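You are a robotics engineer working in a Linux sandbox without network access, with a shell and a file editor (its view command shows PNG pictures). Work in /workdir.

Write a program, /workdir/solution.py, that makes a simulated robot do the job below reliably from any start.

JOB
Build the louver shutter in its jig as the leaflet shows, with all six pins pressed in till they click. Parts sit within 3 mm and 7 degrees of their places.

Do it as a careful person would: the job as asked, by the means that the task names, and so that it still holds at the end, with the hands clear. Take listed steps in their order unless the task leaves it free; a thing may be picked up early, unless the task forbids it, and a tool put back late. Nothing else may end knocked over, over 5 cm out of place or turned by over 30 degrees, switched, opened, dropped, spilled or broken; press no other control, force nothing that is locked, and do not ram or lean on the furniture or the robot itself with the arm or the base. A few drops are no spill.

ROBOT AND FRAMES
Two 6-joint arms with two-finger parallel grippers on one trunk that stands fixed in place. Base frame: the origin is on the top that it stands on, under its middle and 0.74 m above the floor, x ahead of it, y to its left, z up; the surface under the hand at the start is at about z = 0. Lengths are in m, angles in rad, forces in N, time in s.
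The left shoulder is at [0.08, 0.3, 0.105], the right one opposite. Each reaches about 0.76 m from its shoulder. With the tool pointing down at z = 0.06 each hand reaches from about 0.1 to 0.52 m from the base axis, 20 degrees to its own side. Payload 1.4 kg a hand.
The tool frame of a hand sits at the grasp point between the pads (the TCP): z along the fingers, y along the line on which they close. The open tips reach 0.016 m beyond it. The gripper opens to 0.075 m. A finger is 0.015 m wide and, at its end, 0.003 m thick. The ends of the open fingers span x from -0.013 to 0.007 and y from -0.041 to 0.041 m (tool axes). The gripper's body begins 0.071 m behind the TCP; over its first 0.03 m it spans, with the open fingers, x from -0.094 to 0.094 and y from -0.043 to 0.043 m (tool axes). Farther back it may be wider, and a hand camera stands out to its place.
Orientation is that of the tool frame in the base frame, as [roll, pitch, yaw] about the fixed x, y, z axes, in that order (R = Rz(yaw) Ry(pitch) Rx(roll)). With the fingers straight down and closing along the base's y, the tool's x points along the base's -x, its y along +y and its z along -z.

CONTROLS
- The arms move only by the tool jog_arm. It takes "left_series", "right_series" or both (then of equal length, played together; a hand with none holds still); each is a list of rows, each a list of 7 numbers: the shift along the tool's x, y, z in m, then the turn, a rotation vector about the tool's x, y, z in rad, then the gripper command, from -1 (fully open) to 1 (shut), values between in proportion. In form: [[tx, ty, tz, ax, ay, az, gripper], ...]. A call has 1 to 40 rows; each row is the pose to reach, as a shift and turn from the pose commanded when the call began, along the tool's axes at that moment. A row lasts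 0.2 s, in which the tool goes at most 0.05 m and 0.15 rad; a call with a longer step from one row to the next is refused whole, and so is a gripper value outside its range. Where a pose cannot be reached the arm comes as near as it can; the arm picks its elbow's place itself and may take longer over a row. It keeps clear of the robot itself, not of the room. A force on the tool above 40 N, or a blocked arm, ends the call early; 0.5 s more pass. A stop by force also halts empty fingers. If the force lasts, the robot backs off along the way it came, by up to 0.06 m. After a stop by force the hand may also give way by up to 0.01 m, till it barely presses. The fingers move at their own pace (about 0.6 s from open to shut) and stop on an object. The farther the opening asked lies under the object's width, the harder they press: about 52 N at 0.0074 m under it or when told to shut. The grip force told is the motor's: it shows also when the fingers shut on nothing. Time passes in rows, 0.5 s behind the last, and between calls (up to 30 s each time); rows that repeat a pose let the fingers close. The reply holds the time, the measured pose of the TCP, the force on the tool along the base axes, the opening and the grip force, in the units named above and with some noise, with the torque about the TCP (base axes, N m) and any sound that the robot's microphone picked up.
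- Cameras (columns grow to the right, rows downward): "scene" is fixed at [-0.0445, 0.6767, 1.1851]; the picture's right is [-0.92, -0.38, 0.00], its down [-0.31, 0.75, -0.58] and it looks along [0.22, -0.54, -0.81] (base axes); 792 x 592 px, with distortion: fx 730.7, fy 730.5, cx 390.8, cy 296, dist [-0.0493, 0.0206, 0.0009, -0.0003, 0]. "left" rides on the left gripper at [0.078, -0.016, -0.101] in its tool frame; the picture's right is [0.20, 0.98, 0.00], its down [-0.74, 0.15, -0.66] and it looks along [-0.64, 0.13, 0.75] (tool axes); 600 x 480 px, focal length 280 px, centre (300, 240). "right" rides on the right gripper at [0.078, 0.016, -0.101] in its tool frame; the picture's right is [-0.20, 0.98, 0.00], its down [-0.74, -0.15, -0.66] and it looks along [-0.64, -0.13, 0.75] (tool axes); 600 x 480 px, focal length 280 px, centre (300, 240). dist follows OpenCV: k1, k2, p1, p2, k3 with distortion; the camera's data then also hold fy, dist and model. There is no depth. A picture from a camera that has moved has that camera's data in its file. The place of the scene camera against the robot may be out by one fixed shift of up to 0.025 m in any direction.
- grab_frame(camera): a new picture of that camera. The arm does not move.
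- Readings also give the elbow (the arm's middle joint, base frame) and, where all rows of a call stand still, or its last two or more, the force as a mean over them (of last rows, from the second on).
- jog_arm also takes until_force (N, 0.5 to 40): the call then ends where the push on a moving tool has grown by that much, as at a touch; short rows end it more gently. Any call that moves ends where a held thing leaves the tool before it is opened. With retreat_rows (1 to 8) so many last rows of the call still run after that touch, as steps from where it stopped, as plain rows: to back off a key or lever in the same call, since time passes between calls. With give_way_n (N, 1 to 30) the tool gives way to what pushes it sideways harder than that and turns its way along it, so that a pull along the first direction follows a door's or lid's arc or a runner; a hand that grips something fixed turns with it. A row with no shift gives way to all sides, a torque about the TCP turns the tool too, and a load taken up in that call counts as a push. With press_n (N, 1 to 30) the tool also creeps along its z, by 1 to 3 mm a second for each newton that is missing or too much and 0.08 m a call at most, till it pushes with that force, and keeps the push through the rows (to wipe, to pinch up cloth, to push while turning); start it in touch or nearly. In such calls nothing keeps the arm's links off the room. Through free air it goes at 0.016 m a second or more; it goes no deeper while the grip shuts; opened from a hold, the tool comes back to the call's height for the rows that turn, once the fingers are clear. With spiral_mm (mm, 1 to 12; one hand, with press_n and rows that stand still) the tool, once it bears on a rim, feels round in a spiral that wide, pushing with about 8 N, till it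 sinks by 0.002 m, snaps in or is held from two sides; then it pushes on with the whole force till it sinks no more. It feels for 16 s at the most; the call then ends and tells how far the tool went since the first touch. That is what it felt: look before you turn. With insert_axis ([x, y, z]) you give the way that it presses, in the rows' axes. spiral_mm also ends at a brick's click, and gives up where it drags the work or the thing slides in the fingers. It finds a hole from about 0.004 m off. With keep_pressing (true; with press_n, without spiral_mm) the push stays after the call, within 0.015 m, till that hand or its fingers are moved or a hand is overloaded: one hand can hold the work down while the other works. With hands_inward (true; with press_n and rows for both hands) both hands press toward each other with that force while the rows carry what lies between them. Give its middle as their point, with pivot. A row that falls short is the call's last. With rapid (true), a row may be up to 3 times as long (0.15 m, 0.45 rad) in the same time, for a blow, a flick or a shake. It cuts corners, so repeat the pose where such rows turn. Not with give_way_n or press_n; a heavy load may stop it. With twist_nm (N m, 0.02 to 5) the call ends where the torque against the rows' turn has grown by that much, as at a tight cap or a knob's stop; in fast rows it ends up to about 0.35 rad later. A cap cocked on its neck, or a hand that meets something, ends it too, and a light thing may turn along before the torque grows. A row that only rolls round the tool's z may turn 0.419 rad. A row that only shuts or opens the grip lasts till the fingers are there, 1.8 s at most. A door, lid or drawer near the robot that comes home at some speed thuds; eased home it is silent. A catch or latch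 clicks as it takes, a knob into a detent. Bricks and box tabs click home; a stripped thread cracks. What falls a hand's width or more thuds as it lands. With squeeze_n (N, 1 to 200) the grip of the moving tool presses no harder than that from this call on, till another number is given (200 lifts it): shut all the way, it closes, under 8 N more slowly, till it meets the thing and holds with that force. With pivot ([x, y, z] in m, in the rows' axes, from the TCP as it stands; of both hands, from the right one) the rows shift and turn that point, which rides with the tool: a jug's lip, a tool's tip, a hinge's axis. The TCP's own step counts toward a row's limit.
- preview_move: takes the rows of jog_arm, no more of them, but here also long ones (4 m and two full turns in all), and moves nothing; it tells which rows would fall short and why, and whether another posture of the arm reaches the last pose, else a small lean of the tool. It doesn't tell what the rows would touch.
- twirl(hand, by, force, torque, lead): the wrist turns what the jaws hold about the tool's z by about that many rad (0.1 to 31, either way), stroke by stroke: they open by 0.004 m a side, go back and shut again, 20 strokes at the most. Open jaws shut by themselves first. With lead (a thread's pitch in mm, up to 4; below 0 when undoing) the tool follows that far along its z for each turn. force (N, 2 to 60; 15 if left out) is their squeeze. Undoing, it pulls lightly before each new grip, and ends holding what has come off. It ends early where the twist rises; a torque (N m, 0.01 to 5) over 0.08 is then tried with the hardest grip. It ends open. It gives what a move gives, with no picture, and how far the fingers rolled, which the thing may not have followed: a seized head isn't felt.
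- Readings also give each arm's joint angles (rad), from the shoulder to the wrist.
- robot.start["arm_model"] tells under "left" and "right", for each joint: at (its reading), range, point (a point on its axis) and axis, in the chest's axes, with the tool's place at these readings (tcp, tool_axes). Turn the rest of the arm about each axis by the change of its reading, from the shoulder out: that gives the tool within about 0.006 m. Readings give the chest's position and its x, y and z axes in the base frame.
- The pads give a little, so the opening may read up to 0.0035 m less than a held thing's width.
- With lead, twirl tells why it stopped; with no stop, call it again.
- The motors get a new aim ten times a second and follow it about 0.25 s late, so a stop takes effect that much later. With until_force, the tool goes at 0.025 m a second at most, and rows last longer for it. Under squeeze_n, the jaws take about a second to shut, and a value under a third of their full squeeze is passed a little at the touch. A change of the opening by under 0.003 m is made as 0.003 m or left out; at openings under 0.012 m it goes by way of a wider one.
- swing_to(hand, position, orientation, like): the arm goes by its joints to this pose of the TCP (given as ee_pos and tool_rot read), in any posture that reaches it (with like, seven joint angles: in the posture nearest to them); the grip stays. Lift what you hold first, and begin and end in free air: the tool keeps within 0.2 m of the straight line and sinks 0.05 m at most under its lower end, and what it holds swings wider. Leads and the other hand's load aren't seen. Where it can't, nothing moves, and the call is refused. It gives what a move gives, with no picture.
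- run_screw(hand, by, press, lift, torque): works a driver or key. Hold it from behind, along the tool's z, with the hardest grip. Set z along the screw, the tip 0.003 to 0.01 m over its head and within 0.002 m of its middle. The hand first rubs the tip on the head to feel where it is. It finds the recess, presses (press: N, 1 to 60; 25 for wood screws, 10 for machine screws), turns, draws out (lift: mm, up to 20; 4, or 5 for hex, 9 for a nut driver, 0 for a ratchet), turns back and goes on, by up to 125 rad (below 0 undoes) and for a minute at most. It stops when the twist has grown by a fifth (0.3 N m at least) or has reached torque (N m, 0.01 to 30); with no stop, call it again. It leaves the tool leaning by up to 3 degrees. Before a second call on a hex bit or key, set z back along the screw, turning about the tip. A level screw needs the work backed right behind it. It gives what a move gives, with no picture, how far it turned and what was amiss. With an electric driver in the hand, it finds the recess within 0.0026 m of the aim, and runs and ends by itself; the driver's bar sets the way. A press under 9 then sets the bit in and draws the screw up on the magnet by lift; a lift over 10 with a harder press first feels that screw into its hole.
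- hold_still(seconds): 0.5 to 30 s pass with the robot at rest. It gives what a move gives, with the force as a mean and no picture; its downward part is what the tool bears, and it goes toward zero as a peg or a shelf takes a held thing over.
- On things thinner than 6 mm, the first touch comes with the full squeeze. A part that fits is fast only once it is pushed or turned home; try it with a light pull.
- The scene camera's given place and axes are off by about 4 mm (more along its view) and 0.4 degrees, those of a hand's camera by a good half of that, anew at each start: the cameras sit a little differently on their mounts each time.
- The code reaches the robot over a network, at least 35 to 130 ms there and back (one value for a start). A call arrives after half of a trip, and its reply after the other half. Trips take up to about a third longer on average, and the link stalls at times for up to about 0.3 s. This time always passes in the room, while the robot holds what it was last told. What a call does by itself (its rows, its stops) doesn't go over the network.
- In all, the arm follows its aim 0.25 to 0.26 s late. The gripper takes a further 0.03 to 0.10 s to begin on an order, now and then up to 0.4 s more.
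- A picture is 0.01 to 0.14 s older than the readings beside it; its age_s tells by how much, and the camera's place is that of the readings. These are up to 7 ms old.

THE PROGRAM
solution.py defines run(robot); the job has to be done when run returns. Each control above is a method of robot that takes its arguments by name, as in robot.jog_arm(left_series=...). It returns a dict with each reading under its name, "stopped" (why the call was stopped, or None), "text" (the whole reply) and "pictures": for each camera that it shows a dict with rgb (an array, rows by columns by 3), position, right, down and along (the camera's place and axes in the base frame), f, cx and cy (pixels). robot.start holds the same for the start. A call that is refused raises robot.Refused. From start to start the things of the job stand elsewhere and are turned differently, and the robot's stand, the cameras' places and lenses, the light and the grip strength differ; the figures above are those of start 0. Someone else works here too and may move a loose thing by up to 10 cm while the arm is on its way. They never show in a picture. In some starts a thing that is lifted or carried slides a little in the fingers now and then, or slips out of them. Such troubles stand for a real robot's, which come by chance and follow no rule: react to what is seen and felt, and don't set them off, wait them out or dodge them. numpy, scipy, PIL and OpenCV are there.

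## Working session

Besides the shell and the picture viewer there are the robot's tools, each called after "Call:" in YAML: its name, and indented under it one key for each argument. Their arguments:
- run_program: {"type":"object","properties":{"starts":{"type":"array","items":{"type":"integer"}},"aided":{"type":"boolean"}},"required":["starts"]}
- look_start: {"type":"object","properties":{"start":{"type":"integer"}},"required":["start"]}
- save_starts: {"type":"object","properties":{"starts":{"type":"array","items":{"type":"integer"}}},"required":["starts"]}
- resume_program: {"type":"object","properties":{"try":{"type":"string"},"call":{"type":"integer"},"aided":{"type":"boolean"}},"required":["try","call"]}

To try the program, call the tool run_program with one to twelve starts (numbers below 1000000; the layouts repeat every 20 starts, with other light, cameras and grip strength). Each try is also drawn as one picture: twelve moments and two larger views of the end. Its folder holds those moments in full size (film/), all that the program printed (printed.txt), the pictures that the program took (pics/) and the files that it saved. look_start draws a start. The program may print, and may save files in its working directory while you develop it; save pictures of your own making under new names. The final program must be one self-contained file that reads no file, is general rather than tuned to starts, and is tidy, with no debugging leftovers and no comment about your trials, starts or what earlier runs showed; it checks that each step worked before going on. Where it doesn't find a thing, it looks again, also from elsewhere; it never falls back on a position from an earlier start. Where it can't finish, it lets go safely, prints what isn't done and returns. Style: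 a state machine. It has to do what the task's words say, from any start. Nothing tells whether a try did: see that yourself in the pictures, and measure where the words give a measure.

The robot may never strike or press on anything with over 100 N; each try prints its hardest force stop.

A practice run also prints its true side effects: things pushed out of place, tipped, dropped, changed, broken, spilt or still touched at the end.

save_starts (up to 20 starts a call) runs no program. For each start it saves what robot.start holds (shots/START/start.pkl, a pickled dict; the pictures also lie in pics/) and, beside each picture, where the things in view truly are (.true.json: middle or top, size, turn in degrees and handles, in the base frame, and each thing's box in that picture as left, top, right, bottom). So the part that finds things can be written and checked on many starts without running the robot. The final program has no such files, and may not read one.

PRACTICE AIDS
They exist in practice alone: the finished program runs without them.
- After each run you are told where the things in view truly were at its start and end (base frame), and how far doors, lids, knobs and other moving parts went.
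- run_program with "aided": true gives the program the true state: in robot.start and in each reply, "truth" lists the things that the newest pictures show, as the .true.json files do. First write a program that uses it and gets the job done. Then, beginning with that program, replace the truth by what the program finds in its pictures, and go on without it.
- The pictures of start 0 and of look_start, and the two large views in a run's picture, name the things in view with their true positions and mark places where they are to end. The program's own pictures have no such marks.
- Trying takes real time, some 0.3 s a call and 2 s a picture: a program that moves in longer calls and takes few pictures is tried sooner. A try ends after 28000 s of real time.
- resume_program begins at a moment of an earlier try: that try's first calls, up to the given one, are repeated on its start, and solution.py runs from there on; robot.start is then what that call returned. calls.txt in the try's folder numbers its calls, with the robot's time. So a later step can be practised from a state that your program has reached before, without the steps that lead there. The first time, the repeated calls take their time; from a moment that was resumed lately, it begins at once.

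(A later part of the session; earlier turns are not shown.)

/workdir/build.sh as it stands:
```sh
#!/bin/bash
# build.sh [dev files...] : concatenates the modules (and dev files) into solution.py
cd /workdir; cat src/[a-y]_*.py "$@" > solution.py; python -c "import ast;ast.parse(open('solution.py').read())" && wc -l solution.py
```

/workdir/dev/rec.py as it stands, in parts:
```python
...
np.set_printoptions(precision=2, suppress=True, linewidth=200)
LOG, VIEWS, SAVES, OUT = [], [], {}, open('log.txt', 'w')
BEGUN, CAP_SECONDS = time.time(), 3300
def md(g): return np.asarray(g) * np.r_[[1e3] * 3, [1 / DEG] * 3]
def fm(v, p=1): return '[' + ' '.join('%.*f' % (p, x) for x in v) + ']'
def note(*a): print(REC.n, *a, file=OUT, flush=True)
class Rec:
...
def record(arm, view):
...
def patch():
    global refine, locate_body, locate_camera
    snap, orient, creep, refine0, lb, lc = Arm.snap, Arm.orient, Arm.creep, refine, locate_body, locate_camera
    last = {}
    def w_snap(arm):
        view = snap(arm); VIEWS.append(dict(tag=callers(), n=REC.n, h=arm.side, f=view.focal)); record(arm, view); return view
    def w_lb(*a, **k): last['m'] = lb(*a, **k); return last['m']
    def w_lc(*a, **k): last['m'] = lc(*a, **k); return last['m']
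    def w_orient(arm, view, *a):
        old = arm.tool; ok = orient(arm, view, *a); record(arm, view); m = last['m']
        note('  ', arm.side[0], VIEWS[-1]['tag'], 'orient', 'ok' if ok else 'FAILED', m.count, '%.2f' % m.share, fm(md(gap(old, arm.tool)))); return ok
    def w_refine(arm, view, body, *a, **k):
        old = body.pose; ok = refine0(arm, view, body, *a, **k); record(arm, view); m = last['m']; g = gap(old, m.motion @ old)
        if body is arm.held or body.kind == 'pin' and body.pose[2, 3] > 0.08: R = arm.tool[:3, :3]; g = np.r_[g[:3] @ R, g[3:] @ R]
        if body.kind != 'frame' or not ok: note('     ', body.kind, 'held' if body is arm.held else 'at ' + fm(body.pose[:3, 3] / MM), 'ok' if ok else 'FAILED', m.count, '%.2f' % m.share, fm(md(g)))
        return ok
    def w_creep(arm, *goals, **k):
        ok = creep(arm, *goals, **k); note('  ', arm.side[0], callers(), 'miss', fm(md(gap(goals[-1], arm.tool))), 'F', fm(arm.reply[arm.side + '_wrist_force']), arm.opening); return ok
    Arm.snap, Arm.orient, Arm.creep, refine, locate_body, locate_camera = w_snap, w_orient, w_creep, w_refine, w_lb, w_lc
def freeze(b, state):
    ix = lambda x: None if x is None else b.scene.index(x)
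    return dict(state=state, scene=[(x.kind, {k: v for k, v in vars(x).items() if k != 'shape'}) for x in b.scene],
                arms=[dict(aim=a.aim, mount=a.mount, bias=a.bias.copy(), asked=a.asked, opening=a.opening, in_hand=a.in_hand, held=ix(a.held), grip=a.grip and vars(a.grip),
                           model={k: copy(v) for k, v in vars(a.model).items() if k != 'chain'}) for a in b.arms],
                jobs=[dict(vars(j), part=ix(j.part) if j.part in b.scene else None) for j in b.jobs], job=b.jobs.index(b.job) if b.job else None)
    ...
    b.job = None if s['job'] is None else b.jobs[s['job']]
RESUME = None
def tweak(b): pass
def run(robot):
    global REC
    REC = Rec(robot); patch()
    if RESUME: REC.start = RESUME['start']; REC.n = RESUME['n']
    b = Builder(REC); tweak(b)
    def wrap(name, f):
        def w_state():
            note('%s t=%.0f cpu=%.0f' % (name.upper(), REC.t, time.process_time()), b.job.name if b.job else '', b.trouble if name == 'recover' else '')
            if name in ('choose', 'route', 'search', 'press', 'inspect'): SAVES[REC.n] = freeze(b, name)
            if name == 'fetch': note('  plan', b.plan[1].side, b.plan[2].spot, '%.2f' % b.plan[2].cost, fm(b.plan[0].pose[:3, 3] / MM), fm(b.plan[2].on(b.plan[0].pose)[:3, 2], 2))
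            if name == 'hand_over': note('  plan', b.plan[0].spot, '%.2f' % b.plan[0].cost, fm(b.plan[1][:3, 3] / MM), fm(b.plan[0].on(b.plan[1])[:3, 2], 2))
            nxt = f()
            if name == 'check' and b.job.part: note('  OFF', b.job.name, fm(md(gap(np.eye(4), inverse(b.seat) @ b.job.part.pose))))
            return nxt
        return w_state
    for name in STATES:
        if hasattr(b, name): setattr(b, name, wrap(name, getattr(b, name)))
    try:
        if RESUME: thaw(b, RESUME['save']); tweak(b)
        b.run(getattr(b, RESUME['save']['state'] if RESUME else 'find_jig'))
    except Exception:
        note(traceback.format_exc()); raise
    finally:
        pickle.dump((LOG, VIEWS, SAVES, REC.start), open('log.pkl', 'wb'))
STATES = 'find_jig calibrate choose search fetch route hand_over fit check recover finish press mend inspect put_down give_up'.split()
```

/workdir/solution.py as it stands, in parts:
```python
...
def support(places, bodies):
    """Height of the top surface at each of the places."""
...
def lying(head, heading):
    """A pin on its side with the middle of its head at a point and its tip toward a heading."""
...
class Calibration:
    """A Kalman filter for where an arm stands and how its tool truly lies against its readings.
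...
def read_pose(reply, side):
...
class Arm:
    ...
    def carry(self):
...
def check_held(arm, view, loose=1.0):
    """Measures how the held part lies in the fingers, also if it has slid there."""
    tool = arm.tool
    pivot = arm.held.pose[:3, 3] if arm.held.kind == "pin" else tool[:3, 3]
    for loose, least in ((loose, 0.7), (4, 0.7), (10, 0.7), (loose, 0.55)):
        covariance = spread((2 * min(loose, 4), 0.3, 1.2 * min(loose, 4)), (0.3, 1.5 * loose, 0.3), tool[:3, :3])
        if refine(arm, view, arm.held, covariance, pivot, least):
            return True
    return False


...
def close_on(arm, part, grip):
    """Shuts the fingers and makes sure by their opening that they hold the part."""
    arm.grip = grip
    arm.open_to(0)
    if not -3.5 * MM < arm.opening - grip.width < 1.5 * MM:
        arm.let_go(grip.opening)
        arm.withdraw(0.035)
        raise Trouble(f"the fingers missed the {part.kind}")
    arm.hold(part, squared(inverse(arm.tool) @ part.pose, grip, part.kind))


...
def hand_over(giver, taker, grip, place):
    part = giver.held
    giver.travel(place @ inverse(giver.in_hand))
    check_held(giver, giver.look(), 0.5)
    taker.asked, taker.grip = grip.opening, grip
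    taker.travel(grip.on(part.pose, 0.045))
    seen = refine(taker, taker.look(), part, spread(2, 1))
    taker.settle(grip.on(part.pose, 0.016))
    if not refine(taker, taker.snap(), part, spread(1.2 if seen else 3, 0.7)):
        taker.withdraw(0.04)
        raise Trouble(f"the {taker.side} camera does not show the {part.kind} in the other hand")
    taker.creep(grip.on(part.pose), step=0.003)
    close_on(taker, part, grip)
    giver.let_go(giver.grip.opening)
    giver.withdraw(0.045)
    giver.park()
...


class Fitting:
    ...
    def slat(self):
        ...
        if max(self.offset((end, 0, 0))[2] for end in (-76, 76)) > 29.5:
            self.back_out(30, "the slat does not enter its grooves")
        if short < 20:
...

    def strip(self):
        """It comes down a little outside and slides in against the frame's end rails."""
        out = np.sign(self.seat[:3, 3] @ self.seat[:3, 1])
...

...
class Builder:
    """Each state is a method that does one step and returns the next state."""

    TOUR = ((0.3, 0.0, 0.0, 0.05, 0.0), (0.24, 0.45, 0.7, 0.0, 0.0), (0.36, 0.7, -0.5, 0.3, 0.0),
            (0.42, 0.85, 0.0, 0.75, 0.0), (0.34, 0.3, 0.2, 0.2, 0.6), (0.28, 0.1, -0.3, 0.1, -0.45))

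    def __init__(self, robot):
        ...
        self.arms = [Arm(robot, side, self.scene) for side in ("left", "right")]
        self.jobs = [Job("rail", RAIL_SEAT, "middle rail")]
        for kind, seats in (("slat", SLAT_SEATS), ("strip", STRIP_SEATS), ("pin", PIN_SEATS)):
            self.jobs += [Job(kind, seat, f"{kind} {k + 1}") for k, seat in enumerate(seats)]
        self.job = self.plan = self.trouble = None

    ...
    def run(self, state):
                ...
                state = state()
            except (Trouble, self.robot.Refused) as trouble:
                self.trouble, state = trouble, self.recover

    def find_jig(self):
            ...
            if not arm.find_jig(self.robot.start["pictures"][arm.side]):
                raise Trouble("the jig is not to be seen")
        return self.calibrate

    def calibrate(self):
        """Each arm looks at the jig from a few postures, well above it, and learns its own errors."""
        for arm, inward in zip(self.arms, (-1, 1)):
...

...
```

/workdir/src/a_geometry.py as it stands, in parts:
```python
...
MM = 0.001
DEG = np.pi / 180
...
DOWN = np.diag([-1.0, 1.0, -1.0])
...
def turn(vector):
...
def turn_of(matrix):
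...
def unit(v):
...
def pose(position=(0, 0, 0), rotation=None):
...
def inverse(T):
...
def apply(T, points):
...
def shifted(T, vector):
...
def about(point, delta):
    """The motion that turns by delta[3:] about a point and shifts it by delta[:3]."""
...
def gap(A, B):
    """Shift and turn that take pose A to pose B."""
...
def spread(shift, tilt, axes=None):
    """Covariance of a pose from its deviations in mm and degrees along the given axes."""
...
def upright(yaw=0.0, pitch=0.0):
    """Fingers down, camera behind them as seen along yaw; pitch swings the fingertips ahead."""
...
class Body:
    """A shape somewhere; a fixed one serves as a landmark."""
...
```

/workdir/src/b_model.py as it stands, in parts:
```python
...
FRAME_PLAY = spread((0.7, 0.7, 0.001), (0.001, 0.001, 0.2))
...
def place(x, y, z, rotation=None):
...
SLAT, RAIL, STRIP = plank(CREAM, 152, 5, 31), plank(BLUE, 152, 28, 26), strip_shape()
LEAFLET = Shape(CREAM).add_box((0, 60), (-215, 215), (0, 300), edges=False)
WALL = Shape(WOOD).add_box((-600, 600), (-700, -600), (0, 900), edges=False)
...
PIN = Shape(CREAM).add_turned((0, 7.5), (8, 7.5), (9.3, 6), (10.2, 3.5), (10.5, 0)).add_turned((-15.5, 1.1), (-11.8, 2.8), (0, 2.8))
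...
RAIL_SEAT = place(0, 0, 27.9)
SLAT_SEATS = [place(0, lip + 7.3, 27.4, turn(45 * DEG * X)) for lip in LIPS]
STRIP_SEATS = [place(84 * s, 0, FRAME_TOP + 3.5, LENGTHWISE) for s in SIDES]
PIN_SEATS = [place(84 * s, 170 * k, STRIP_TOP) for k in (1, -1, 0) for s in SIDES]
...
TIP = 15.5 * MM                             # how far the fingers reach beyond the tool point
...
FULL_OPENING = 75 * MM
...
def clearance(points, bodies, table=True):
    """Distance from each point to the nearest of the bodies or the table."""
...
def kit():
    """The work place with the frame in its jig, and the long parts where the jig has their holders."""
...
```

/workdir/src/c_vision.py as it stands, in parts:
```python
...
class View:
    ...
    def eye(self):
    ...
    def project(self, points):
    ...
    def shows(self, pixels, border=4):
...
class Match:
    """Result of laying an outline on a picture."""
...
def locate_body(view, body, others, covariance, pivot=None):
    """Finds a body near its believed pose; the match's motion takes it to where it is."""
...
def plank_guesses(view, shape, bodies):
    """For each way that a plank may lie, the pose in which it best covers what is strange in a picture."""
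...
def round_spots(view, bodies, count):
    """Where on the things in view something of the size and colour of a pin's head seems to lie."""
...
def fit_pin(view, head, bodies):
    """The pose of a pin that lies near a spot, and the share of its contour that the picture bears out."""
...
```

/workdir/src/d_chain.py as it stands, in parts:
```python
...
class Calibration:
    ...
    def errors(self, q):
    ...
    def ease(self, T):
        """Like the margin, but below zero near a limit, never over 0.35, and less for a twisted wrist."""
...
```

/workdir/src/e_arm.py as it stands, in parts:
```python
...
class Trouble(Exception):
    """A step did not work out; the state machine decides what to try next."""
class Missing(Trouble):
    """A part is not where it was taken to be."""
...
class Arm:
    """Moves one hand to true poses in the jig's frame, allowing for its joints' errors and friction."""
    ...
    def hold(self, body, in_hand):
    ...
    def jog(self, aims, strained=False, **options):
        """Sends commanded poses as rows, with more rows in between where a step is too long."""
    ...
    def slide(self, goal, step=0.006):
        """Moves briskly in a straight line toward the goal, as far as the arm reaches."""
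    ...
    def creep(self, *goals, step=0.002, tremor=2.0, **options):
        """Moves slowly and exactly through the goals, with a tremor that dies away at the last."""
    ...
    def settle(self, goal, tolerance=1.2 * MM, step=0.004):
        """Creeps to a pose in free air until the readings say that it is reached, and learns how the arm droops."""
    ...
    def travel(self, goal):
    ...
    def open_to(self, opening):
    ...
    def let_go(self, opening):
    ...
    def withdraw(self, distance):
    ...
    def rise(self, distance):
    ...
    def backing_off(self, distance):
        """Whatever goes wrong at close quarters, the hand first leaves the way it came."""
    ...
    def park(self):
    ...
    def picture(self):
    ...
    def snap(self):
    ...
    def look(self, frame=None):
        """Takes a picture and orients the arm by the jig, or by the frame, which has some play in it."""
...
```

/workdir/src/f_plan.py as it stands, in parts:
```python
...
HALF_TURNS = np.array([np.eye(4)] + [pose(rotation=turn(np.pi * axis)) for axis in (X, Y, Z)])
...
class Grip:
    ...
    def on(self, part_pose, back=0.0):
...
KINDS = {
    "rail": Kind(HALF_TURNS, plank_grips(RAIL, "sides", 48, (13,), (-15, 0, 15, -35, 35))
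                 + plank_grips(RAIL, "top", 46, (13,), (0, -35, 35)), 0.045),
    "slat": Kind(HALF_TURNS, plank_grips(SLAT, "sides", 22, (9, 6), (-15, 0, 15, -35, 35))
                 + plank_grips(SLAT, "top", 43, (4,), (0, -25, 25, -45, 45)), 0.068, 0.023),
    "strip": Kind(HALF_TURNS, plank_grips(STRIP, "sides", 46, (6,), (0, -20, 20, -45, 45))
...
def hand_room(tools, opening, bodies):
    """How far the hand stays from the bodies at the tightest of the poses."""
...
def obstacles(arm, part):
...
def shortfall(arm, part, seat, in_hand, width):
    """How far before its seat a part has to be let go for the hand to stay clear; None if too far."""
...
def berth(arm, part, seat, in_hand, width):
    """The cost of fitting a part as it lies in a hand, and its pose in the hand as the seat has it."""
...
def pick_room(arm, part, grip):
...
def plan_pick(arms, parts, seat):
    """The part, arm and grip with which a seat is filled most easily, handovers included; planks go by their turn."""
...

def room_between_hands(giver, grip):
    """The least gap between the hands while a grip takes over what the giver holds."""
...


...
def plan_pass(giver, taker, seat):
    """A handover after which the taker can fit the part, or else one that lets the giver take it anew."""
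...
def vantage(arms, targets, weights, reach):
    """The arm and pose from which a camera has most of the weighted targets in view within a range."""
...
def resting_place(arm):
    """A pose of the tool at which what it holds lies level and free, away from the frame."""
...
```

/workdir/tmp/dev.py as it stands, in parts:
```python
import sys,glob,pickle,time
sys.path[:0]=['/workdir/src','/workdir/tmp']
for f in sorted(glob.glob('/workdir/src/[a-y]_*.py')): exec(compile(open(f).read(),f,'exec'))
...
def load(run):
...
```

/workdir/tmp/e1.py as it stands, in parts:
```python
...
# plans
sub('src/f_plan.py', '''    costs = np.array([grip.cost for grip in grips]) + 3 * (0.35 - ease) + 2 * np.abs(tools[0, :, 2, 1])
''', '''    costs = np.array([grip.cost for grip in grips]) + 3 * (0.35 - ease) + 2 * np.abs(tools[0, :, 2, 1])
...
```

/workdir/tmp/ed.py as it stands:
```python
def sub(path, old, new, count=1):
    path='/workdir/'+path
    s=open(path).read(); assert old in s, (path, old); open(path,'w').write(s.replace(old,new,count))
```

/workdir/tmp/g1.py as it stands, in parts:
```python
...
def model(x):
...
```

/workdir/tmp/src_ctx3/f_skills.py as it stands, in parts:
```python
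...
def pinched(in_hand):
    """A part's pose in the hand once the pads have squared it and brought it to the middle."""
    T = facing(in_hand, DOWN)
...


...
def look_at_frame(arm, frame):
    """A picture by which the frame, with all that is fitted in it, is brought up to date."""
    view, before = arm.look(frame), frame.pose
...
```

```bash
cd /workdir; cat > src/g_skills.py <<'E'


# ---------------------------------------------------------------- skills

def plausible(match, body, others, least):
    """Whether a picture bears a match out, and it does not just repeat another part of the same kind."""
    middle, alike = apply(match.motion, body.pose[None, :3, 3]), [other for other in others if other.kind == body.kind]
    return match.count >= 15 and match.share >= least and clearance(middle, alike, table=False)[0] > 1 * MM


def refine(arm, view, body, covariances, pivot=None, least=0.6):
    """Moves a body to where the view shows it and tells whether it did; a wider search has to fit clearly better."""
    others = [other for other in arm.scene if other is not body]
    if body is arm.held and body.shape.hulls:
        view = copy(view)
        view.hidden = np.zeros_like(view.hidden)
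    else:
        others.remove(arm.hand)
    best = Match()
    for covariance in covariances:
        match = locate_body(view, body, others, covariance, pivot)
        if plausible(match, body, others, least) and match.merit > best.merit + 12:
            best = match
        least = max(least, 0.7)
    body.pose = best.motion @ body.pose
    if body is arm.held:
        arm.hold(body, inverse(arm.tool) @ body.pose)
    return best.count > 0


def check_held(arm, view):
    """Measures how the held part lies in the fingers, also if it has slid there."""
    axes, pivot = arm.tool[:3, :3], (arm.held.pose if arm.held.kind == "pin" else arm.tool)[:3, 3]
    near, far, very_far = (spread((along, 0.3, deep), (0.3, tilt, 0.3), axes)
                           for along, deep, tilt in (arm.play * np.array([2, 1.3, 1.5]), (9, 4, 6), (14, 8, 18)))
    found = refine(arm, view, arm.held, [near, far], pivot, 0.55) or refine(arm, view, arm.held, [very_far], pivot, 0.7)
    arm.play = 0.5 if found else arm.play
    return found


def look_at_frame(arm, frame):
    """A picture by which the frame, with all that is fitted in it, is brought up to date."""
    view, before = arm.look(frame), frame.pose
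    if view.oriented and refine(arm, view, frame, [FRAME_PLAY]):
        for body in arm.scene:
            if body.fitted:
                body.pose = frame.pose @ inverse(before) @ body.pose
    return view


def find_plank(view, part, around):
    """Looks for a plank where it last lay and wherever the picture has something unaccounted for."""
    best = Match(), part.rest
    for guess in [part.rest] + plank_guesses(view, part.shape, around):
        part.pose = guess
        for shift, tilt in (((7, 3.5, 3.5), (10, 3, 3)), ((3, 1.5, 1.5), (5, 1, 1))):
            match = locate_body(view, part, around, spread(shift, tilt, part.pose[:3, :3]))
            found = plausible(match, part, around, 0.72) and match.count >= 40
            part.pose = match.motion @ part.pose
        if found and match.merit > best[0].merit:
            best = match, part.pose
    part.pose = best[1]
    return best[0].count > 0


def find_pins(view, around):
    """The pins in a picture that are not known yet."""
    pins = []
    for head in round_spots(view, around, 10):
        share, found = fit_pin(view, head, around)
        if share > 0.7 and all(np.linalg.norm(gap(found, pin.pose)[:3]) > 9 * MM for pin in around + pins if pin.kind == "pin"):
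            pins.append(Body("pin", PIN, found))
            pins[-1].doubt = 10 * max(0.9 - share, 0)
    return pins


def misfit(part, seat):
    """How far, at its worst, a part is beside its seat and how far it stands proud of it."""
    local, points = inverse(seat) @ part.pose, part.shape.filling
    if part.kind == "pin":
        points = points * Z
    else:
        local = max(local @ HALF_TURNS, key=np.trace)
    moves = apply(local, points) - points
    return np.abs(moves[:, :2]).max(), moves[:, 2].max()


def squared(in_hand, grip, kind):
    """A part's pose in the hand once the pads have squared it and brought it to the middle."""
    R, middle = in_hand[:3, :3], in_hand[:3, 3]
    if kind == "pin":
        return pose(middle * (1, 0, 1), turn(np.cross(R[:, 2], unit(R[:, 2] * (1, 0, 1)))) @ R)
    face = R @ grip.pose[:3, 1]
    return pose(middle * (1, 0, 1), turn(np.cross(face, Y)) @ R)


def close_on(arm, part, grip):
    """Shuts the fingers and makes sure by their opening that they hold the part."""
    arm.open_to(0)
    excess = arm.opening - grip.width + 1 * MM
    rolled = part.kind == "rail" and abs(abs(excess) - 2 * MM) < 0.8 * MM
    if rolled:
        part.pose = part.pose @ pose(rotation=turn(90 * DEG * X))
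    if rolled or abs(excess) > 2.5 * MM:
        arm.let_go(grip.opening)
        raise Trouble(f"the fingers do not have the {part.kind} as planned")
    arm.hold(part, squared(inverse(arm.tool) @ part.pose, grip, part.kind))
    arm.play = 1.3


def sight(arm, part, loose):
    """Looks for a resting part where it is taken to lie, and a little way round."""
    def doubt(size):
        tilt = spread(0.01, (3, 3, 4 * size)) if part.kind == "pin" else spread(0.01, size * np.array([0.6, 0.3, 0.6]), part.pose[:3, :3])
        return spread((1.5 * size, 1.5 * size, 0.3 + 0.2 * size), 0.01) + tilt

    view = arm.look()
    if not (refine(arm, view, part, [doubt(loose), doubt(3.5)], least=0.65) or refine(arm, view, part, [doubt(7)], least=0.75)):
        raise Missing(part)
    part.rest = part.pose


def pick_up(arm, part, grip):
    planned, arm.asked, arm.grip = part.pose, grip.opening, grip
    arm.failures.append(grip.on(planned))
    arm.travel(grip.on(part.pose, 0.03))
    sight(arm, part, 1.3)
    change = gap(planned, part.pose)
    if np.linalg.norm(change[:3]) + 0.05 * np.linalg.norm(change[3:]) > 12 * MM or pick_room(arm, part, grip) < 0.5 * MM:
        raise Trouble(f"the {part.kind} lies otherwise than planned for")
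    with arm.backing_off(0.035):
        if part.kind != "rail" and grip.opening - grip.width < 16 * MM:
            arm.settle(grip.on(part.pose, 0.013))
            sight(arm, part, 0.6)
        arm.creep(grip.on(part.pose), step=0.003)
        close_on(arm, part, grip)
    arm.failures.pop()
    arm.withdraw(0.04)
    check_held(arm, arm.look())


def put_down(arm):
    part, tool = arm.held, resting_place(arm)
    arm.travel(shifted(tool, 0.035 * Z))
    arm.look()
    arm.creep(tool, step=0.003)
    arm.let_go(arm.grip.opening)
    part.rest = part.pose
    arm.rise(0.04)


def hand_over(giver, taker, grip, place):
    part = giver.held
    giver.travel(place @ inverse(giver.in_hand))
    check_held(giver, giver.look())
    taker.asked, taker.grip = grip.opening, grip
    taker.travel(grip.on(part.pose, 0.045))
    with taker.backing_off(0.04):
        seen = refine(taker, taker.look(), part, [spread(2, 1), spread(6, 2)])
        taker.settle(grip.on(part.pose, 0.016))
        if not refine(taker, taker.snap(), part, [spread(1.5, 0.7), spread(4, 1.5)]) and (part.kind == "pin" or not seen):
            raise Trouble(f"the {taker.side} camera does not show the {part.kind} in the other hand")
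        taker.creep(grip.on(part.pose), step=0.003)
        close_on(taker, part, grip)
    giver.let_go(giver.grip.opening)
    giver.withdraw(0.045)
    taker.jog([taker.aim])


class Fitting:
    """Brings a part to its seat in the frame; offsets are in mm along the seat's axes."""

    def __init__(self, arm, frame, seat, part):
        self.arm, self.frame, self.seat, self.part = arm, frame, seat, part

    @property
    def far(self):
        """Which end of a plank points away from the camera."""
        return -np.sign(self.arm.in_hand[0, 0])

    def goal(self, x, y, z, tilt=0.0):
        return self.frame.pose @ self.seat @ place(x, y, z, turn(-tilt * DEG * Y)) @ inverse(self.arm.in_hand)

    def height(self, along=0):
        return apply(inverse(self.frame.pose @ self.seat) @ self.arm.tool @ self.arm.in_hand, along * MM * X)[2] / MM

    def check(self):
        view = look_at_frame(self.arm, self.frame)
        if not view.oriented or not check_held(self.arm, view):
            raise Trouble(f"the picture does not show both the frame and the {self.part.kind} in the hand")
        return view

    def approach(self, x, y, near, tilt=0.0):
        self.check()
        self.arm.settle(self.goal(x, y, near, tilt))
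        return self.check()

    def push(self, *offsets, step=0.0015, highest=np.inf):
        self.arm.play = 1.3
        free = self.arm.creep(*(self.goal(*offset) for offset in offsets), step=step, strained=True)
        if not free or self.height() > highest:
            raise Trouble(f"the {self.part.kind} does not go in")

    def fit(self):
        """Fits the held part and lets it go, or else draws it out again."""
        hover = KINDS[self.part.kind].hover / MM
        self.arm.travel(self.goal(0, 0, hover))
        try:
            opening = getattr(self, self.part.kind)()
        except Trouble:
            self.arm.slide(self.arm.tool @ pose((hover - self.height()) * MM * self.arm.in_hand[:3, 2]), step=0.004)
            raise
        self.arm.let_go(opening)
        self.part.fitted = True
        self.arm.withdraw(0.035)

    def rail(self):
        """The near end goes into its pocket first and is drawn against its back; then the far end comes down."""
        far = self.far
        self.approach(3 * far, 0, 36, 4 * far)
        self.push((3 * far, 0, 34, 4 * far), (3 * far, 0, 25, 4 * far), (-4 * far, 0, 25, 4 * far), step=0.001)
        self.push((-3 * far, 0, 18), step=0.001, highest=22)
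        self.push((0, 0, 14), (0, 0, -2), step=0.002, highest=3.5)
        return 0.04

    def slat(self):
        """Like the rail. Where the hand has no room to follow, it is let go in its grooves and slides home."""
        short = shortfall(self.arm, self.part, self.frame.pose @ self.seat, self.arm.in_hand, self.arm.grip.width)
        if short is None:
            raise Trouble("the hand has no room at this slat's grooves")
        far, short = self.far, short / MM
        self.approach(1.5 * far, -1, 50, 5 * far)
        self.push((1.5 * far, -1, 48, 5 * far), (1.5 * far, -0.8, 33, 5 * far), (-8 * far, -1, 33, 5 * far))
        self.push((-7 * far, -1, 23), step=0.001)
        self.check()
        if max(self.height(-76), self.height(76)) > 29.5:
            raise Trouble("the slat does not enter its grooves")
        if short < 20:
            self.push((0, 0, 20), (0, 0, short), step=0.002, highest=short + 6)
        return 0.012

    def strip(self):
        """It comes down a little outside and slides in against the frame's end rails."""
        out = np.sign(self.seat[:3, 3] @ self.seat[:3, 1])
        self.approach(0, 3 * out, 9)
        self.push((0, 3 * out, 1), (0, -1.5 * out, 0.5), (0, -1.5 * out, -1), step=0.001)
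        return 0.04

    def pin(self):
        """Its point goes into the strip's hole first and draws that over the frame's."""
        view, seat = self.approach(0, 0, 20), self.frame.pose @ self.seat
        strip = min((body for body in self.arm.scene if body.kind == "strip"), key=lambda body: np.linalg.norm(gap(seat, body.pose)[:3]))
        refine(self.arm, view, strip, [spread((size, size, 0.2), (0.1, 0.1, 0.3 * size)) for size in (0.7, 3)])
        holes = apply(inverse(seat) @ strip.pose, np.outer((-170, 0, 170), X) * MM)[:, :2] / MM
        x, y = min(holes, key=np.linalg.norm)
        self.push((x, y, 18), (x, y, 10.5), (0, 0, 10), (0, 0, 6.5), highest=10)
        self.click()
        return 0.022

    def click(self):
        """Pushes harder step by step till the pin clicks, and eases off again."""
        for depth in range(1, -15, -3):
            if not self.arm.creep(self.goal(0, 0, depth), step=0.0015, strained=True) or "snap" in self.arm.heard or self.arm.force > 33:
                break
        self.arm.slide(self.goal(0, 0, self.height() + 1))

    def press(self, proud):
        """Pushes a part that stands proud home with the shut fingertips."""
        self.arm.asked = 0
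        self.arm.travel(self.goal(0, 0, proud + 25))
        look_at_frame(self.arm, self.frame)
        self.arm.settle(self.goal(0, 0, proud + 4))
        if self.part.kind == "pin":
            self.click()
        else:
            self.arm.creep(self.goal(0, 0, -2), step=0.0015, strained=True)
        self.arm.slide(self.goal(0, 0, proud + 25))
E
python - <<'E'
import sys; sys.path.insert(0,'/workdir/tmp')
from ed import sub
sub('src/f_plan.py','''def room_between_hands(''','''def plan_press(arms, part, seat):
    """The arm whose shut fingertips get at the top of a seated part most easily, and the part's pose in its hand."""
    top = apply(seat, part.shape.boxes[:, 1, 2].max() * Z)
    tools = np.array([pose(top, upright(yaw * DEG, pitch)) @ pose((-1 * MM, 0, -TIP)) for yaw in range(0, 360, 30) for pitch in (0, 0.2, 0.4)])
    room = np.array([hand_room([tool], 0, obstacles(arms[0], part)) for tool in tools])
    merit = np.array([arm.model.ease(tools) + 50 * np.minimum(room, 2 * MM) - 0.5 * tools[:, 2, 2] for arm in arms])
    which, k = np.unravel_index(merit.argmax(), merit.shape)
    return arms[which], inverse(tools[k]) @ seat


def room_between_hands(''')
E
cat > src/h_machine.py <<'E'


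# ---------------------------------------------------------------- the state machine

class Job:
    """One seat to fill."""

    def __init__(self, kind, seat, name):
        self.kind, self.seat, self.name = kind, seat, name
        self.part, self.done = None, False
        self.presses = self.attempts = 0


class Builder:
    """Each state is a method that does one step and returns the next state.

    find_jig > calibrate > choose > [search] > fetch > route > [hand_over] > fit > check > judge > [press] > choose ... > finish
    Any trouble leads to recover, and too much of it to give_up."""

    TOUR = ((0.3, 0.0, 0.0, 0.05, 0.0), (0.24, 0.45, 0.7, 0.0, 0.0), (0.36, 0.7, -0.5, 0.3, 0.0),
            (0.42, 0.85, 0.0, 0.75, 0.0), (0.34, 0.3, 0.2, 0.2, 0.6), (0.28, 0.1, -0.3, 0.1, -0.45))
    GROUND = np.array(list(product(np.arange(-0.2, 0.3, 0.02), np.arange(-0.58, 0.59, 0.02), [0.02])))
    MOST_STEPS, MOST_SETBACKS, MOST_LOOKS = 400, 10, 14

    def __init__(self, robot):
        self.robot, self.scene = robot, kit()
        self.frame = self.scene[1]
        self.arms = [Arm(robot, side, self.scene) for side in ("left", "right")]
        self.jobs = [Job("rail", RAIL_SEAT, "middle rail")]
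        for kind, seats in (("slat", SLAT_SEATS), ("strip", STRIP_SEATS), ("pin", PIN_SEATS)):
            self.jobs += [Job(kind, seat, f"{kind} {k + 1}") for k, seat in enumerate(seats)]
        self.job = self.plan = self.trouble = self.worker = None
        self.lost = []
        self.setbacks = self.looks = 0
        self.hopes = {kind: np.full(len(self.GROUND), 0.003) for kind in KINDS}     # where a search is worth while
        self.hopes["pin"][(self.GROUND[:, 0] > -0.15) & (np.abs(self.GROUND[:, 1] + 0.365) < 0.18)] = 1
        self.patience = {"rail": 0, "slat": 0, "strip": 0, "pin": 8}                # looks to spend while there are other parts

    @property
    def seat(self):
        return self.frame.pose @ self.job.seat

    @property
    def holder(self):
        return next((arm for arm in self.arms if arm.held is not None), None)

    def other(self, arm):
        return self.arms[1 - self.arms.index(arm)]

    def loose(self):
        return [body for body in self.scene if body.kind == self.job.kind and not body.fitted]

    def lose(self, part):
        self.scene.remove(part)
        self.lost.append(part)
        part.fitted = part.aloft = False
        distance = np.linalg.norm(self.GROUND[:, :2] - part.pose[:2, 3], axis=1)
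        self.hopes[part.kind] += 3 * np.exp(-(distance / (0.09 + 0.3 * part.shape.boxes[0, 1, 0])) ** 2)
        self.patience[part.kind] = max(self.patience[part.kind], 4)

    def survey(self, targets, weights):
        """Takes the better placed camera to where it sees most of the targets."""
        arm, tool = vantage(self.arms, targets, weights, 0.27)
        self.other(arm).park()
        arm.asked = FULL_OPENING
        arm.travel(tool)
        return arm

    def run(self, state):
        for _ in range(self.MOST_STEPS):
            try:
                state = state()
            except (Trouble, ValueError, self.robot.Refused) as trouble:
                self.trouble, state = trouble, self.recover
            if state is None:
                break
        self.finish()

    def find_jig(self):
        """Each arm finds the jig in its first picture, or else from other places above the table."""
        for arm, outward in zip(self.arms, (1, -1)):
            places = [(0.3, 0.3, 0.15), (0.27, 0.17, 0.17), (0.36, 0.24, 0.2)]
            while not arm.find_jig(arm.picture()):
                if not places:
                    raise Trouble("the jig is not to be seen")
                arm.jog([pose(np.multiply(places.pop(0), (1, outward, 1)), DOWN)])
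        return self.calibrate

    def calibrate(self):
        """Each arm looks at the jig from a few postures, well above it, and learns its own errors."""
        for arm, inward in zip(self.arms, (-1, 1)):
            sightings = 0
            for radius, bearing, roll, pitch, lean in self.TOUR:
                R = turn(inward * bearing * Z)
                T = pose(arm.chain.points[0] * (1, 1, 0) + radius * R[:, 0] + 0.14 * Z,
                         R @ turn(inward * lean * X) @ upright(inward * roll, pitch))
                arm.travel(arm.model.base @ T)
                sightings += arm.look().oriented
            arm.park()
            if sightings < 4:
                raise Trouble("the jig is not where it seemed to be")
        return self.choose

    def choose(self):
        job = next((job for job in self.jobs if not job.done), None)
        if job is None:
            return None
        if job is not self.job:
            self.job, self.setbacks, self.looks = job, 0, 0
        parts = self.loose()
        wanted = sum(other.kind == job.kind and not other.done for other in self.jobs)
        if not parts or self.patience[job.kind] > 0 and sum(part.doubt < 0.8 for part in parts) < wanted:
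            return self.search
        self.plan = plan_pick(self.arms, parts, self.seat)
        if self.plan is None:
            for part in parts:
                part.leeway += 1 * MM
                if part.leeway > 3.5 * MM:
                    self.lose(part)
            raise Trouble(f"no hand gets at a {job.kind}")
        return self.fetch

    def search(self):
        """One look at the likeliest place that has not been looked at."""
        kind, hopes = self.job.kind, self.hopes[self.job.kind]
        self.looks += 1
        self.patience[kind] -= 1
        if self.looks > self.MOST_LOOKS and not self.loose():
            self.trouble = f"no {kind} is to be found"
            return self.give_up
        arm = self.survey(self.GROUND, hopes)
        view, around = arm.look(), obstacles(arm, None)
        hopes[view.shows(view.project(self.GROUND), 20) & (np.linalg.norm(self.GROUND - view.eye, axis=1) < 0.27)] *= 0.25
        if kind == "pin":
            for pin in find_pins(view, around):
                pin.doubt += 0.5 * sum(np.linalg.norm(gap(pin.pose, old.pose)[:3]) < 12 * MM for old in self.lost)
                self.scene.append(pin)
            return self.choose
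        part = next(part for part in self.lost if part.kind == kind)
        if not find_plank(view, part, around):
            return self.choose
        self.lost.remove(part)
        self.scene.insert(2, part)
        part.rest, part.leeway = part.pose, 0
        return self.judge if part is self.job.part else self.choose

    def fetch(self):
        part, arm, grip = self.plan
        self.job.part, self.job.attempts = None, 0
        self.other(arm).park()
        pick_up(arm, part, grip)
        return self.route

    def route(self):
        """Decides whether the hand that holds the part can fit it, has to hand it over, or had better take it anew."""
        arm = self.holder
        self.other(arm).park()
        self.job.attempts += 1
        if self.job.attempts > 5:
            return self.put_down
        in_hand = berth(arm, arm.held, self.seat, arm.in_hand, arm.grip.width)[1]
        if in_hand is not None:
            arm.hold(arm.held, in_hand)
            return self.fit
        self.plan = plan_pass(arm, self.other(arm), self.seat)
        return self.put_down if self.plan is None else self.hand_over

    def hand_over(self):
        hand_over(self.holder, self.other(self.holder), *self.plan)
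        return self.route

    def put_down(self):
        put_down(self.holder)
        raise Trouble("the part has to be taken anew")

    def fit(self):
        self.worker, part = self.holder, self.holder.held
        self.worker.heard = ""
        Fitting(self.worker, self.frame, self.job.seat, part).fit()
        self.job.part, self.job.presses = part, 0
        return self.check

    def check(self):
        """A pin is home once it has clicked; anything else is looked at, if need be from several sides."""
        arm, part, seat = self.worker, self.job.part, self.seat
        part.pose = part.rest = seat
        if part.kind == "pin" and "snap" in arm.heard:
            self.job.done = True
            return self.choose
        if part.kind == "slat":
            overhead = (pose(seat[:3, 3] + (-0.015, -back, 0.075), turn(lean * DEG * X) @ DOWN) for lean, back in ((15, 0.02), (35, 0.04)))
            arm.travel(next(filter(arm.reaches, overhead), arm.tool))
        near = spread((0.7, 1, 0.7), (1.5, 0.3, 0.3), seat[:3, :3])
        wide = spread((2, 2, 10), (2, 2, 1) if part.kind == "strip" else (3, 4, 2), seat[:3, :3])
        for again in (False, True, True):
            if again:
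                points = apply(seat, part.shape.filling)
                arm = self.survey(points, np.ones(len(points)))
            if refine(arm, look_at_frame(arm, self.frame), part, [near, wide], least=0.68):
                return self.judge
        raise Missing(part)

    def judge(self):
        job = self.job
        beside, proud = misfit(job.part, self.seat)
        job.part.fitted = beside < 3 * MM
        if job.part.fitted and proud < 2.5 * MM and (job.kind != "pin" or job.presses > 1):
            job.done = True
            return self.choose
        if job.part.fitted and job.presses < 3:
            return self.press
        job.part.fitted = False
        self.scene.insert(2, self.scene.pop(self.scene.index(job.part)))
        raise Trouble(f"the {job.name} is not in its seat")

    def press(self):
        part = self.job.part
        self.job.presses += 1
        self.worker, in_hand = plan_press(self.arms, part, self.seat)
        self.worker.in_hand, self.worker.heard = in_hand, ""
        self.other(self.worker).park()
        Fitting(self.worker, self.frame, self.job.seat, part).press(max(misfit(part, self.seat)[1] / MM, 2))
        return self.check

    def recover(self):
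        """Gets the hands clear, notes what has gone missing, and takes the job up where it stands."""
        print("trouble:", self.trouble)
        self.setbacks += 1
        if isinstance(self.trouble, Missing):
            self.lose(self.trouble.part)
        if self.setbacks > self.MOST_SETBACKS:
            return self.give_up
        if self.job is None:
            return self.find_jig
        for arm in self.arms:
            arm.jog([arm.aim] * 2)
            if arm.tool[2, 3] < 0.075:
                arm.rise(0.02)
        if self.holder is not None:
            return self.route
        return self.check if any(part.fitted and part is self.job.part for part in self.scene) and not self.job.done else self.choose

    def give_up(self):
        print("giving up:", self.trouble)
        return None

    def finish(self):
        """Lays down what is still held, takes the hands clear and tells what is not done."""
        for arm in self.arms if self.job is not None else ():
            for step in [put_down] * 2 + [Arm.park] * 2:
                try:
                    if step is Arm.park or arm.held is not None:
                        step(arm)
                except (Trouble, ValueError, self.robot.Refused) as trouble:
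                    print("trouble:", trouble)
        undone = [job.name for job in self.jobs if not job.done]
        print("not done: " + ", ".join(undone) if undone else "the shutter is built")


def run(robot):
    builder = Builder(robot)
    builder.run(builder.find_jig)
E
./build.sh
```

```text
2020 solution.py
```

```bash
cd /workdir; python - <<'E'
import sys; sys.path.insert(0,'/workdir/tmp')
from ed import sub
sub('src/g_skills.py','rolled = part.kind == "rail" and abs(','rolled = part.kind == "rail" and part.doubt > 0 and abs(')
sub('src/h_machine.py','part.rest, part.leeway = part.pose, 0','part.rest, part.doubt, part.leeway = part.pose, 0.1, 0')
sub('src/h_machine.py','''        self.worker, part = self.holder, self.holder.held
        self.worker.heard = ""
        Fitting(self.worker, self.frame, self.job.seat, part).fit()
        self.job.part, self.job.presses = part, 0
''','''        self.worker = self.holder
        self.job.part, self.job.presses, self.worker.heard = self.worker.held, 0, ""
        Fitting(self.worker, self.frame, self.job.seat, self.job.part).fit()
''')
sub('src/h_machine.py','''        return self.check if any(part.fitted and part is self.job.part for part in self.scene) and not self.job.done else self.choose''',
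'''        return self.check if self.job.part is not None and self.job.part.fitted and not self.job.done else self.choose''')
s=open('dev/rec.py').read()
a=s.index('def freeze(b, state):'); b=s.index('RESUME = None')
s=s[:a]+'''import io
def shared(): return dict(robot=REC, PIN=PIN, LEAFLET=LEAFLET, WALL=WALL, RAIL=RAIL, SLAT=SLAT, STRIP=STRIP, **{c.__name__: c for c in (Shape, Body, Arm, Chain, Calibration, Grip, Job)})
def freeze(b, state):
    names = {id(v): k for k, v in shared().items()}
    class P(pickle.Pickler):
        def persistent_id(s, o): return names.get(id(o), 'reply' if isinstance(o, dict) and 'left_ee_pos' in o else None)
    f = io.BytesIO(); P(f).dump({k: v for k, v in vars(b).items() if k not in STATES + ['trouble']})
    import zlib
    return dict(state=state, job=b.job.name if b.job else None, blob=zlib.compress(f.getvalue()))
def thaw(b, s):
    import zlib
    class U(pickle.Unpickler):
        def persistent_load(u, k): return REC.r.start if k == 'reply' else shared()[k]
    vars(b).update(U(io.BytesIO(zlib.decompress(s['blob']))).load())
'''+s[b:]
s=s.replace('''        old = body.pose; ok = refine0(arm, view, body, *a, **k); record(arm, view); m = last['m']; g = gap(old, m.motion @ old)
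''','''        old = body.pose; last['all'] = []; ok = refine0(arm, view, body, *a, **k); record(arm, view); g = gap(old, body.pose)
''').replace("""'ok' if ok else 'FAILED', m.count, '%.2f' % m.share, fm(md(g)))""","""'ok' if ok else 'FAILED', ' / '.join('%d %.2f %.0f' % (m.count, m.share, m.merit) for m in last['all']), fm(md(g)))""")
s=s.replace("def w_lb(*a, **k): last['m'] = lb(*a, **k); return last['m']","def w_lb(*a, **k): last['m'] = lb(*a, **k); last.setdefault('all', []).append(last['m']); return last['m']")
s=s.replace("STATES = 'find_jig calibrate choose search fetch route hand_over fit check recover finish press mend inspect put_down give_up'.split()","STATES = 'find_jig calibrate choose search fetch route hand_over fit check judge recover finish press put_down give_up'.split()")
s=s.replace("('choose', 'route', 'search', 'press', 'inspect')","('choose', 'route', 'search', 'press')")
s=s.replace("""            nxt = f()
            if name == 'check' and b.job.part: note('  OFF', b.job.name, fm(md(gap(np.eye(4), inverse(b.seat) @ b.job.part.pose))))
""","""            if name == 'judge': note('  OFF', b.job.name, fm(md(gap(np.eye(4), inverse(b.seat) @ b.job.part.pose))), fm(np.array(misfit(b.job.part, b.seat)) / MM))
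            if name == 'recover' and not isinstance(b.trouble, Trouble): note(''.join(traceback.format_exception(b.trouble)))
            known = list(b.scene)
            nxt = f()
            if name == 'search':
                if VIEWS: record([a for a in b.arms if a.side == VIEWS[-1]['h']][0], last_view[0])
                for x in b.scene:
                    if x not in known: note('  FOUND', x.kind, fm(x.pose[:3, 3] / MM), fm(turn_of(x.pose[:3, :3]) / DEG, 0), 'doubt %.1f' % x.doubt)
""")
s=s.replace("view = snap(arm); VIEWS.append","view = last_view[0] = snap(arm); VIEWS.append").replace("LOG, VIEWS, SAVES, OUT = [], [], {}, open('log.txt', 'w')","LOG, VIEWS, SAVES, OUT, last_view = [], [], {}, open('log.txt', 'w'), [None]")
s=s.replace("        if RESUME: thaw(b, RESUME['save']); tweak(b)\n","        if RESUME: thaw(b, RESUME['save'])\n")
open('dev/rec.py','w').write(s)
E
cat > dev/t_drop.py <<'E'
DROPS = {'middle rail': (0.004, 0.025, 0.012, 20), 'slat 1': (0.003, 0.004, 0, 0), 'slat 6': (0.0, -0.004, 0.0, 3), 'strip 1': (0.008, 0.02, 0, 4)}
pick_up0 = pick_up
def tweak(b):
    global pick_up
    b.jobs = [j for j in b.jobs if j.name in DROPS]
    def pick_up(arm, part, grip):
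        pick_up0(arm, part, grip)
        d = DROPS.pop(b.job.name, None)
        if d:
            arm.creep(about(arm.tool[:3, 3], np.r_[d[:3], 0, 0, d[3] * DEG]) @ arm.tool, step=0.004); arm.let_go(grip.opening); raise Missing(part)
E
./build.sh dev/rec.py; export OMP_NUM_THREADS=1; cd tmp; timeout 300 python fake.py 0; tail -30 log.txt
```

```text
2114 solution.py
trouble: the jig is not to be seen
trouble: the jig is not to be seen
trouble: the jig is not to be seen
trouble: the jig is not to be seen
trouble: the jig is not to be seen
trouble: the jig is not to be seen
trouble: the jig is not to be seen
trouble: the jig is not to be seen
trouble: the jig is not to be seen
trouble: the jig is not to be seen
trouble: the jig is not to be seen
giving up: the jig is not to be seen
not done: middle rail, slat 1, slat 2, slat 3, slat 4, slat 5, slat 6, slat 7, slat 8, slat 9, slat 10, strip 1, strip 2, pin 1, pin 2, pin 3, pin 4, pin 5, pin 6
0 FIND_JIG t=0 cpu=0  
7 RECOVER t=0 cpu=1  the jig is not to be seen
7 FIND_JIG t=0 cpu=1  
14 RECOVER t=0 cpu=1  the jig is not to be seen
14 FIND_JIG t=0 cpu=1  
21 RECOVER t=0 cpu=1  the jig is not to be seen
21 FIND_JIG t=0 cpu=1  
28 RECOVER t=0 cpu=1  the jig is not to be seen
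28 FIND_JIG t=0 cpu=1  
35 RECOVER t=0 cpu=1  the jig is not to be seen
35 FIND_JIG t=0 cpu=1  
42 RECOVER t=0 cpu=1  the jig is not to be seen
42 FIND_JIG t=0 cpu=1  
49 RECOVER t=0 cpu=1  the jig is not to be seen
49 FIND_JIG t=0 cpu=1  
56 RECOVER t=0 cpu=1  the jig is not to be seen
56 FIND_JIG t=0 cpu=1  
63 RECOVER t=0 cpu=1  the jig is not to be seen
63 FIND_JIG t=0 cpu=1  
70 RECOVER t=0 cpu=1  the jig is not to be seen
70 FIND_JIG t=0 cpu=1  
77 RECOVER t=0 cpu=1  the jig is not to be seen
77 GIVE_UP t=0 cpu=1  
77 FINISH t=0 cpu=1  
```

```bash
cd /workdir/tmp; cat > fake2.py <<'E'
# kinematic stand-in with vision that always agrees (or fails at random): exercises every state
import sys,pickle,numpy as np,time
ns={}; exec(compile(open('/workdir/solution.py').read(),'solution.py','exec'),ns); globals().update({k:v for k,v in ns.items() if not k.startswith('__')})
N,P=int(sys.argv[1]),float(sys.argv[2]); rg=np.random.default_rng(N); ARMS={}
class Fake:
    class Refused(Exception): pass
    def __init__(s,n):
        s.start=pickle.load(open(f'/workdir/shots/{n}/start.pkl','rb')); s.r=dict(s.start)
    def jog_arm(s,**kw):
        for h in ('left','right'):
            if h+'_series' in kw:
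                row=kw[h+'_series'][-1]; T=read_pose(s.r,h)@pose(row[:3],turn(row[3:6])); o=0.0375*(1-row[6]); a=ARMS.get(h)
                if o==0 and a.grip and rg.random()>P/30: o=a.grip.width-0.001
                s.r=dict(s.r); s.r[h+'_ee_pos']=T[:3,3]; s.r[h+'_tool_rot']=Rotation.from_matrix(T[:3,:3]).as_euler('xyz'); s.r[h+'_opening']=o
        s.r=dict(s.r,text='',stopped=None,heard='snap' if rg.random()>(0.97 if P else 0) else ''); return s.r
    def grab_frame(s,camera): return {'pictures':{camera:s.start['pictures'][camera]}}
def fj(a,p):
    ARMS[a.side]=a; a.model=Calibration(a.chain,pose((-0.284,-{0:-.055,7:-.005,6:.095}.get(N,.045),0)),a.model.q); a.carry(); return True
Arm.find_jig=fj; Arm.orient=lambda *a:True
def lb(view,body,*a):
    m=Match()
    if rg.random()>P: m.count,m.share,m.merit=80,.9,50
    return m
ns['locate_body']=lb
def fp(view,around):
    out=[]
    if sum(b.kind=='pin' for b in around)<6:
        for _ in range(1): p=rg.uniform((.08,-.44),(.11,-.2)); out.append(Body('pin',PIN,lying(np.r_[p,support(np.array([p]),around)[0]+.0075],rg.uniform(0,6.3))))
    return out
ns['find_pins']=fp; ns['plank_guesses']=lambda *a:[]
t=time.time(); ns['run'](Fake(N)); print(time.time()-t)
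E
export OMP_NUM_THREADS=1; (timeout 500 python fake2.py 0 0; grep -c . log.txt; grep -A12 Traceback log.txt | head -40; timeout 500 python fake2.py 6 0.3;  grep -A12 Traceback log.txt | head -40; grep -o "^[0-9]* [A-Z_]* t=" log.txt | cut -d' ' -f2 | sort | uniq -c)
```

```text
20
4 Traceback (most recent call last):
  File "solution.py", line 2109, in run
    b.run(getattr(b, RESUME['save']['state'] if RESUME else 'find_jig'))
    ~~~~~^^^^^^^^^^^^^^^^^^^^^^^^^^^^^^^^^^^^^^^^^^^^^^^^^^^^^^^^^^^^^^^
  File "solution.py", line 1830, in run
    state = state()
  File "solution.py", line 2098, in w_state
    nxt = f()
  File "solution.py", line 1856, in calibrate
    sightings += arm.look().oriented
                 ~~~~~~~~^^
  File "solution.py", line 1185, in look
    view.oriented = self.orient(view, landmarks, play) or self.orient(view, landmarks, play, 10)
4 Traceback (most recent call last):
  File "solution.py", line 2109, in run
    b.run(getattr(b, RESUME['save']['state'] if RESUME else 'find_jig'))
    ~~~~~^^^^^^^^^^^^^^^^^^^^^^^^^^^^^^^^^^^^^^^^^^^^^^^^^^^^^^^^^^^^^^^
  File "solution.py", line 1830, in run
    state = state()
  File "solution.py", line 2098, in w_state
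    nxt = f()
  File "solution.py", line 1856, in calibrate
    sightings += arm.look().oriented
                 ~~~~~~~~^^
  File "solution.py", line 1185, in look
    view.oriented = self.orient(view, landmarks, play) or self.orient(view, landmarks, play, 10)
      1 CALIBRATE
      1 FIND_JIGTraceback (most recent call last):
  File "/workdir/tmp/fake2.py", line 31, in <module>
    t=time.time(); ns['run'](Fake(N)); print(time.time()-t)
                   ~~~~~~~~~^^^^^^^^^
  File "solution.py", line 2109, in run
    b.run(getattr(b, RESUME['save']['state'] if RESUME else 'find_jig'))
    ~~~~~^^^^^^^^^^^^^^^^^^^^^^^^^^^^^^^^^^^^^^^^^^^^^^^^^^^^^^^^^^^^^^^
  File "solution.py", line 1830, in run
    state = state()
  File "solution.py", line 2098, in w_state
    nxt = f()
  File "solution.py", line 1856, in calibrate
    sightings += arm.look().oriented
                 ~~~~~~~~^^
  File "solution.py", line 1185, in look
    view.oriented = self.orient(view, landmarks, play) or self.orient(view, landmarks, play, 10)
                    ~~~~~~~~~~~^^^^^^^^^^^^^^^^^^^^^^^
  File "solution.py", line 2058, in w_orient
    old = arm.tool; ok = orient(arm, view, *a); record(arm, view); m = last['m']
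                                                                       ~~~~^^^^^
KeyError: 'm'
Traceback (most recent call last):
  File "/workdir/tmp/fake2.py", line 31, in <module>
    t=time.time(); ns['run'](Fake(N)); print(time.time()-t)
                   ~~~~~~~~~^^^^^^^^^
  File "solution.py", line 2109, in run
    b.run(getattr(b, RESUME['save']['state'] if RESUME else 'find_jig'))
    ~~~~~^^^^^^^^^^^^^^^^^^^^^^^^^^^^^^^^^^^^^^^^^^^^^^^^^^^^^^^^^^^^^^^
  File "solution.py", line 1830, in run
    state = state()
  File "solution.py", line 2098, in w_state
    nxt = f()
  File "solution.py", line 1856, in calibrate
    sightings += arm.look().oriented
                 ~~~~~~~~^^
  File "solution.py", line 1185, in look
    view.oriented = self.orient(view, landmarks, play) or self.orient(view, landmarks, play, 10)
                    ~~~~~~~~~~~^^^^^^^^^^^^^^^^^^^^^^^
  File "solution.py", line 2058, in w_orient
    old = arm.tool; ok = orient(arm, view, *a); record(arm, view); m = last['m']
                                                                       ~~~~^^^^^
KeyError: 'm'
```

```bash
cd /workdir; sed -i "s/    last = {}/    last = {'m': Match()}/" dev/rec.py; ./build.sh dev/rec.py; cd tmp; export OMP_NUM_THREADS=1; (timeout 280 python fake2.py 0 0 2>&1 | tail; grep -c . log.txt; grep -A12 Traceback log.txt | head -40; timeout 280 python fake2.py 6 0.3 2>&1 | tail -40;  grep -A12 Traceback log.txt | head -40; grep -o "^[0-9]* [A-Z_]* t=" log.txt | cut -d' ' -f2 | sort | uniq -c)
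```

```text
2114 solution.py
the shutter is built
24.87700629234314
642
trouble: the fingers do not have the slat as planned
trouble: no hand gets at a pin
trouble: no hand gets at a pin
the shutter is built
28.330952405929565
      1 CALIBRATE
     24 CHECK
     29 CHOOSE
     20 FETCH
      1 FIND_JIG
      1 FINISH
     19 FIT
     13 HAND_OVER
     19 JUDGE
      5 PRESS
      3 RECOVER
     32 ROUTE
      6 SEARCH
```

```bash
cd /workdir; ls -t runs | head -3; wc -l solution.py; tail -3 solution.py | cut -c1-200; cat dev/t_drop.py
```

```text
020_start3
020_start7
020_start4
2114 solution.py
    finally:
        pickle.dump((LOG, VIEWS, SAVES, REC.start), open('log.pkl', 'wb'))
STATES = 'find_jig calibrate choose search fetch route hand_over fit check judge recover finish press put_down give_up'.split()
DROPS = {'middle rail': (0.004, 0.025, 0.012, 20), 'slat 1': (0.003, 0.004, 0, 0), 'slat 6': (0.0, -0.004, 0.0, 3), 'strip 1': (0.008, 0.02, 0, 4)}
pick_up0 = pick_up
def tweak(b):
    global pick_up
    b.jobs = [j for j in b.jobs if j.name in DROPS]
    def pick_up(arm, part, grip):
        pick_up0(arm, part, grip)
        d = DROPS.pop(b.job.name, None)
        if d:
            arm.creep(about(arm.tool[:3, 3], np.r_[d[:3], 0, 0, d[3] * DEG]) @ arm.tool, step=0.004); arm.let_go(grip.opening); raise Missing(part)
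```

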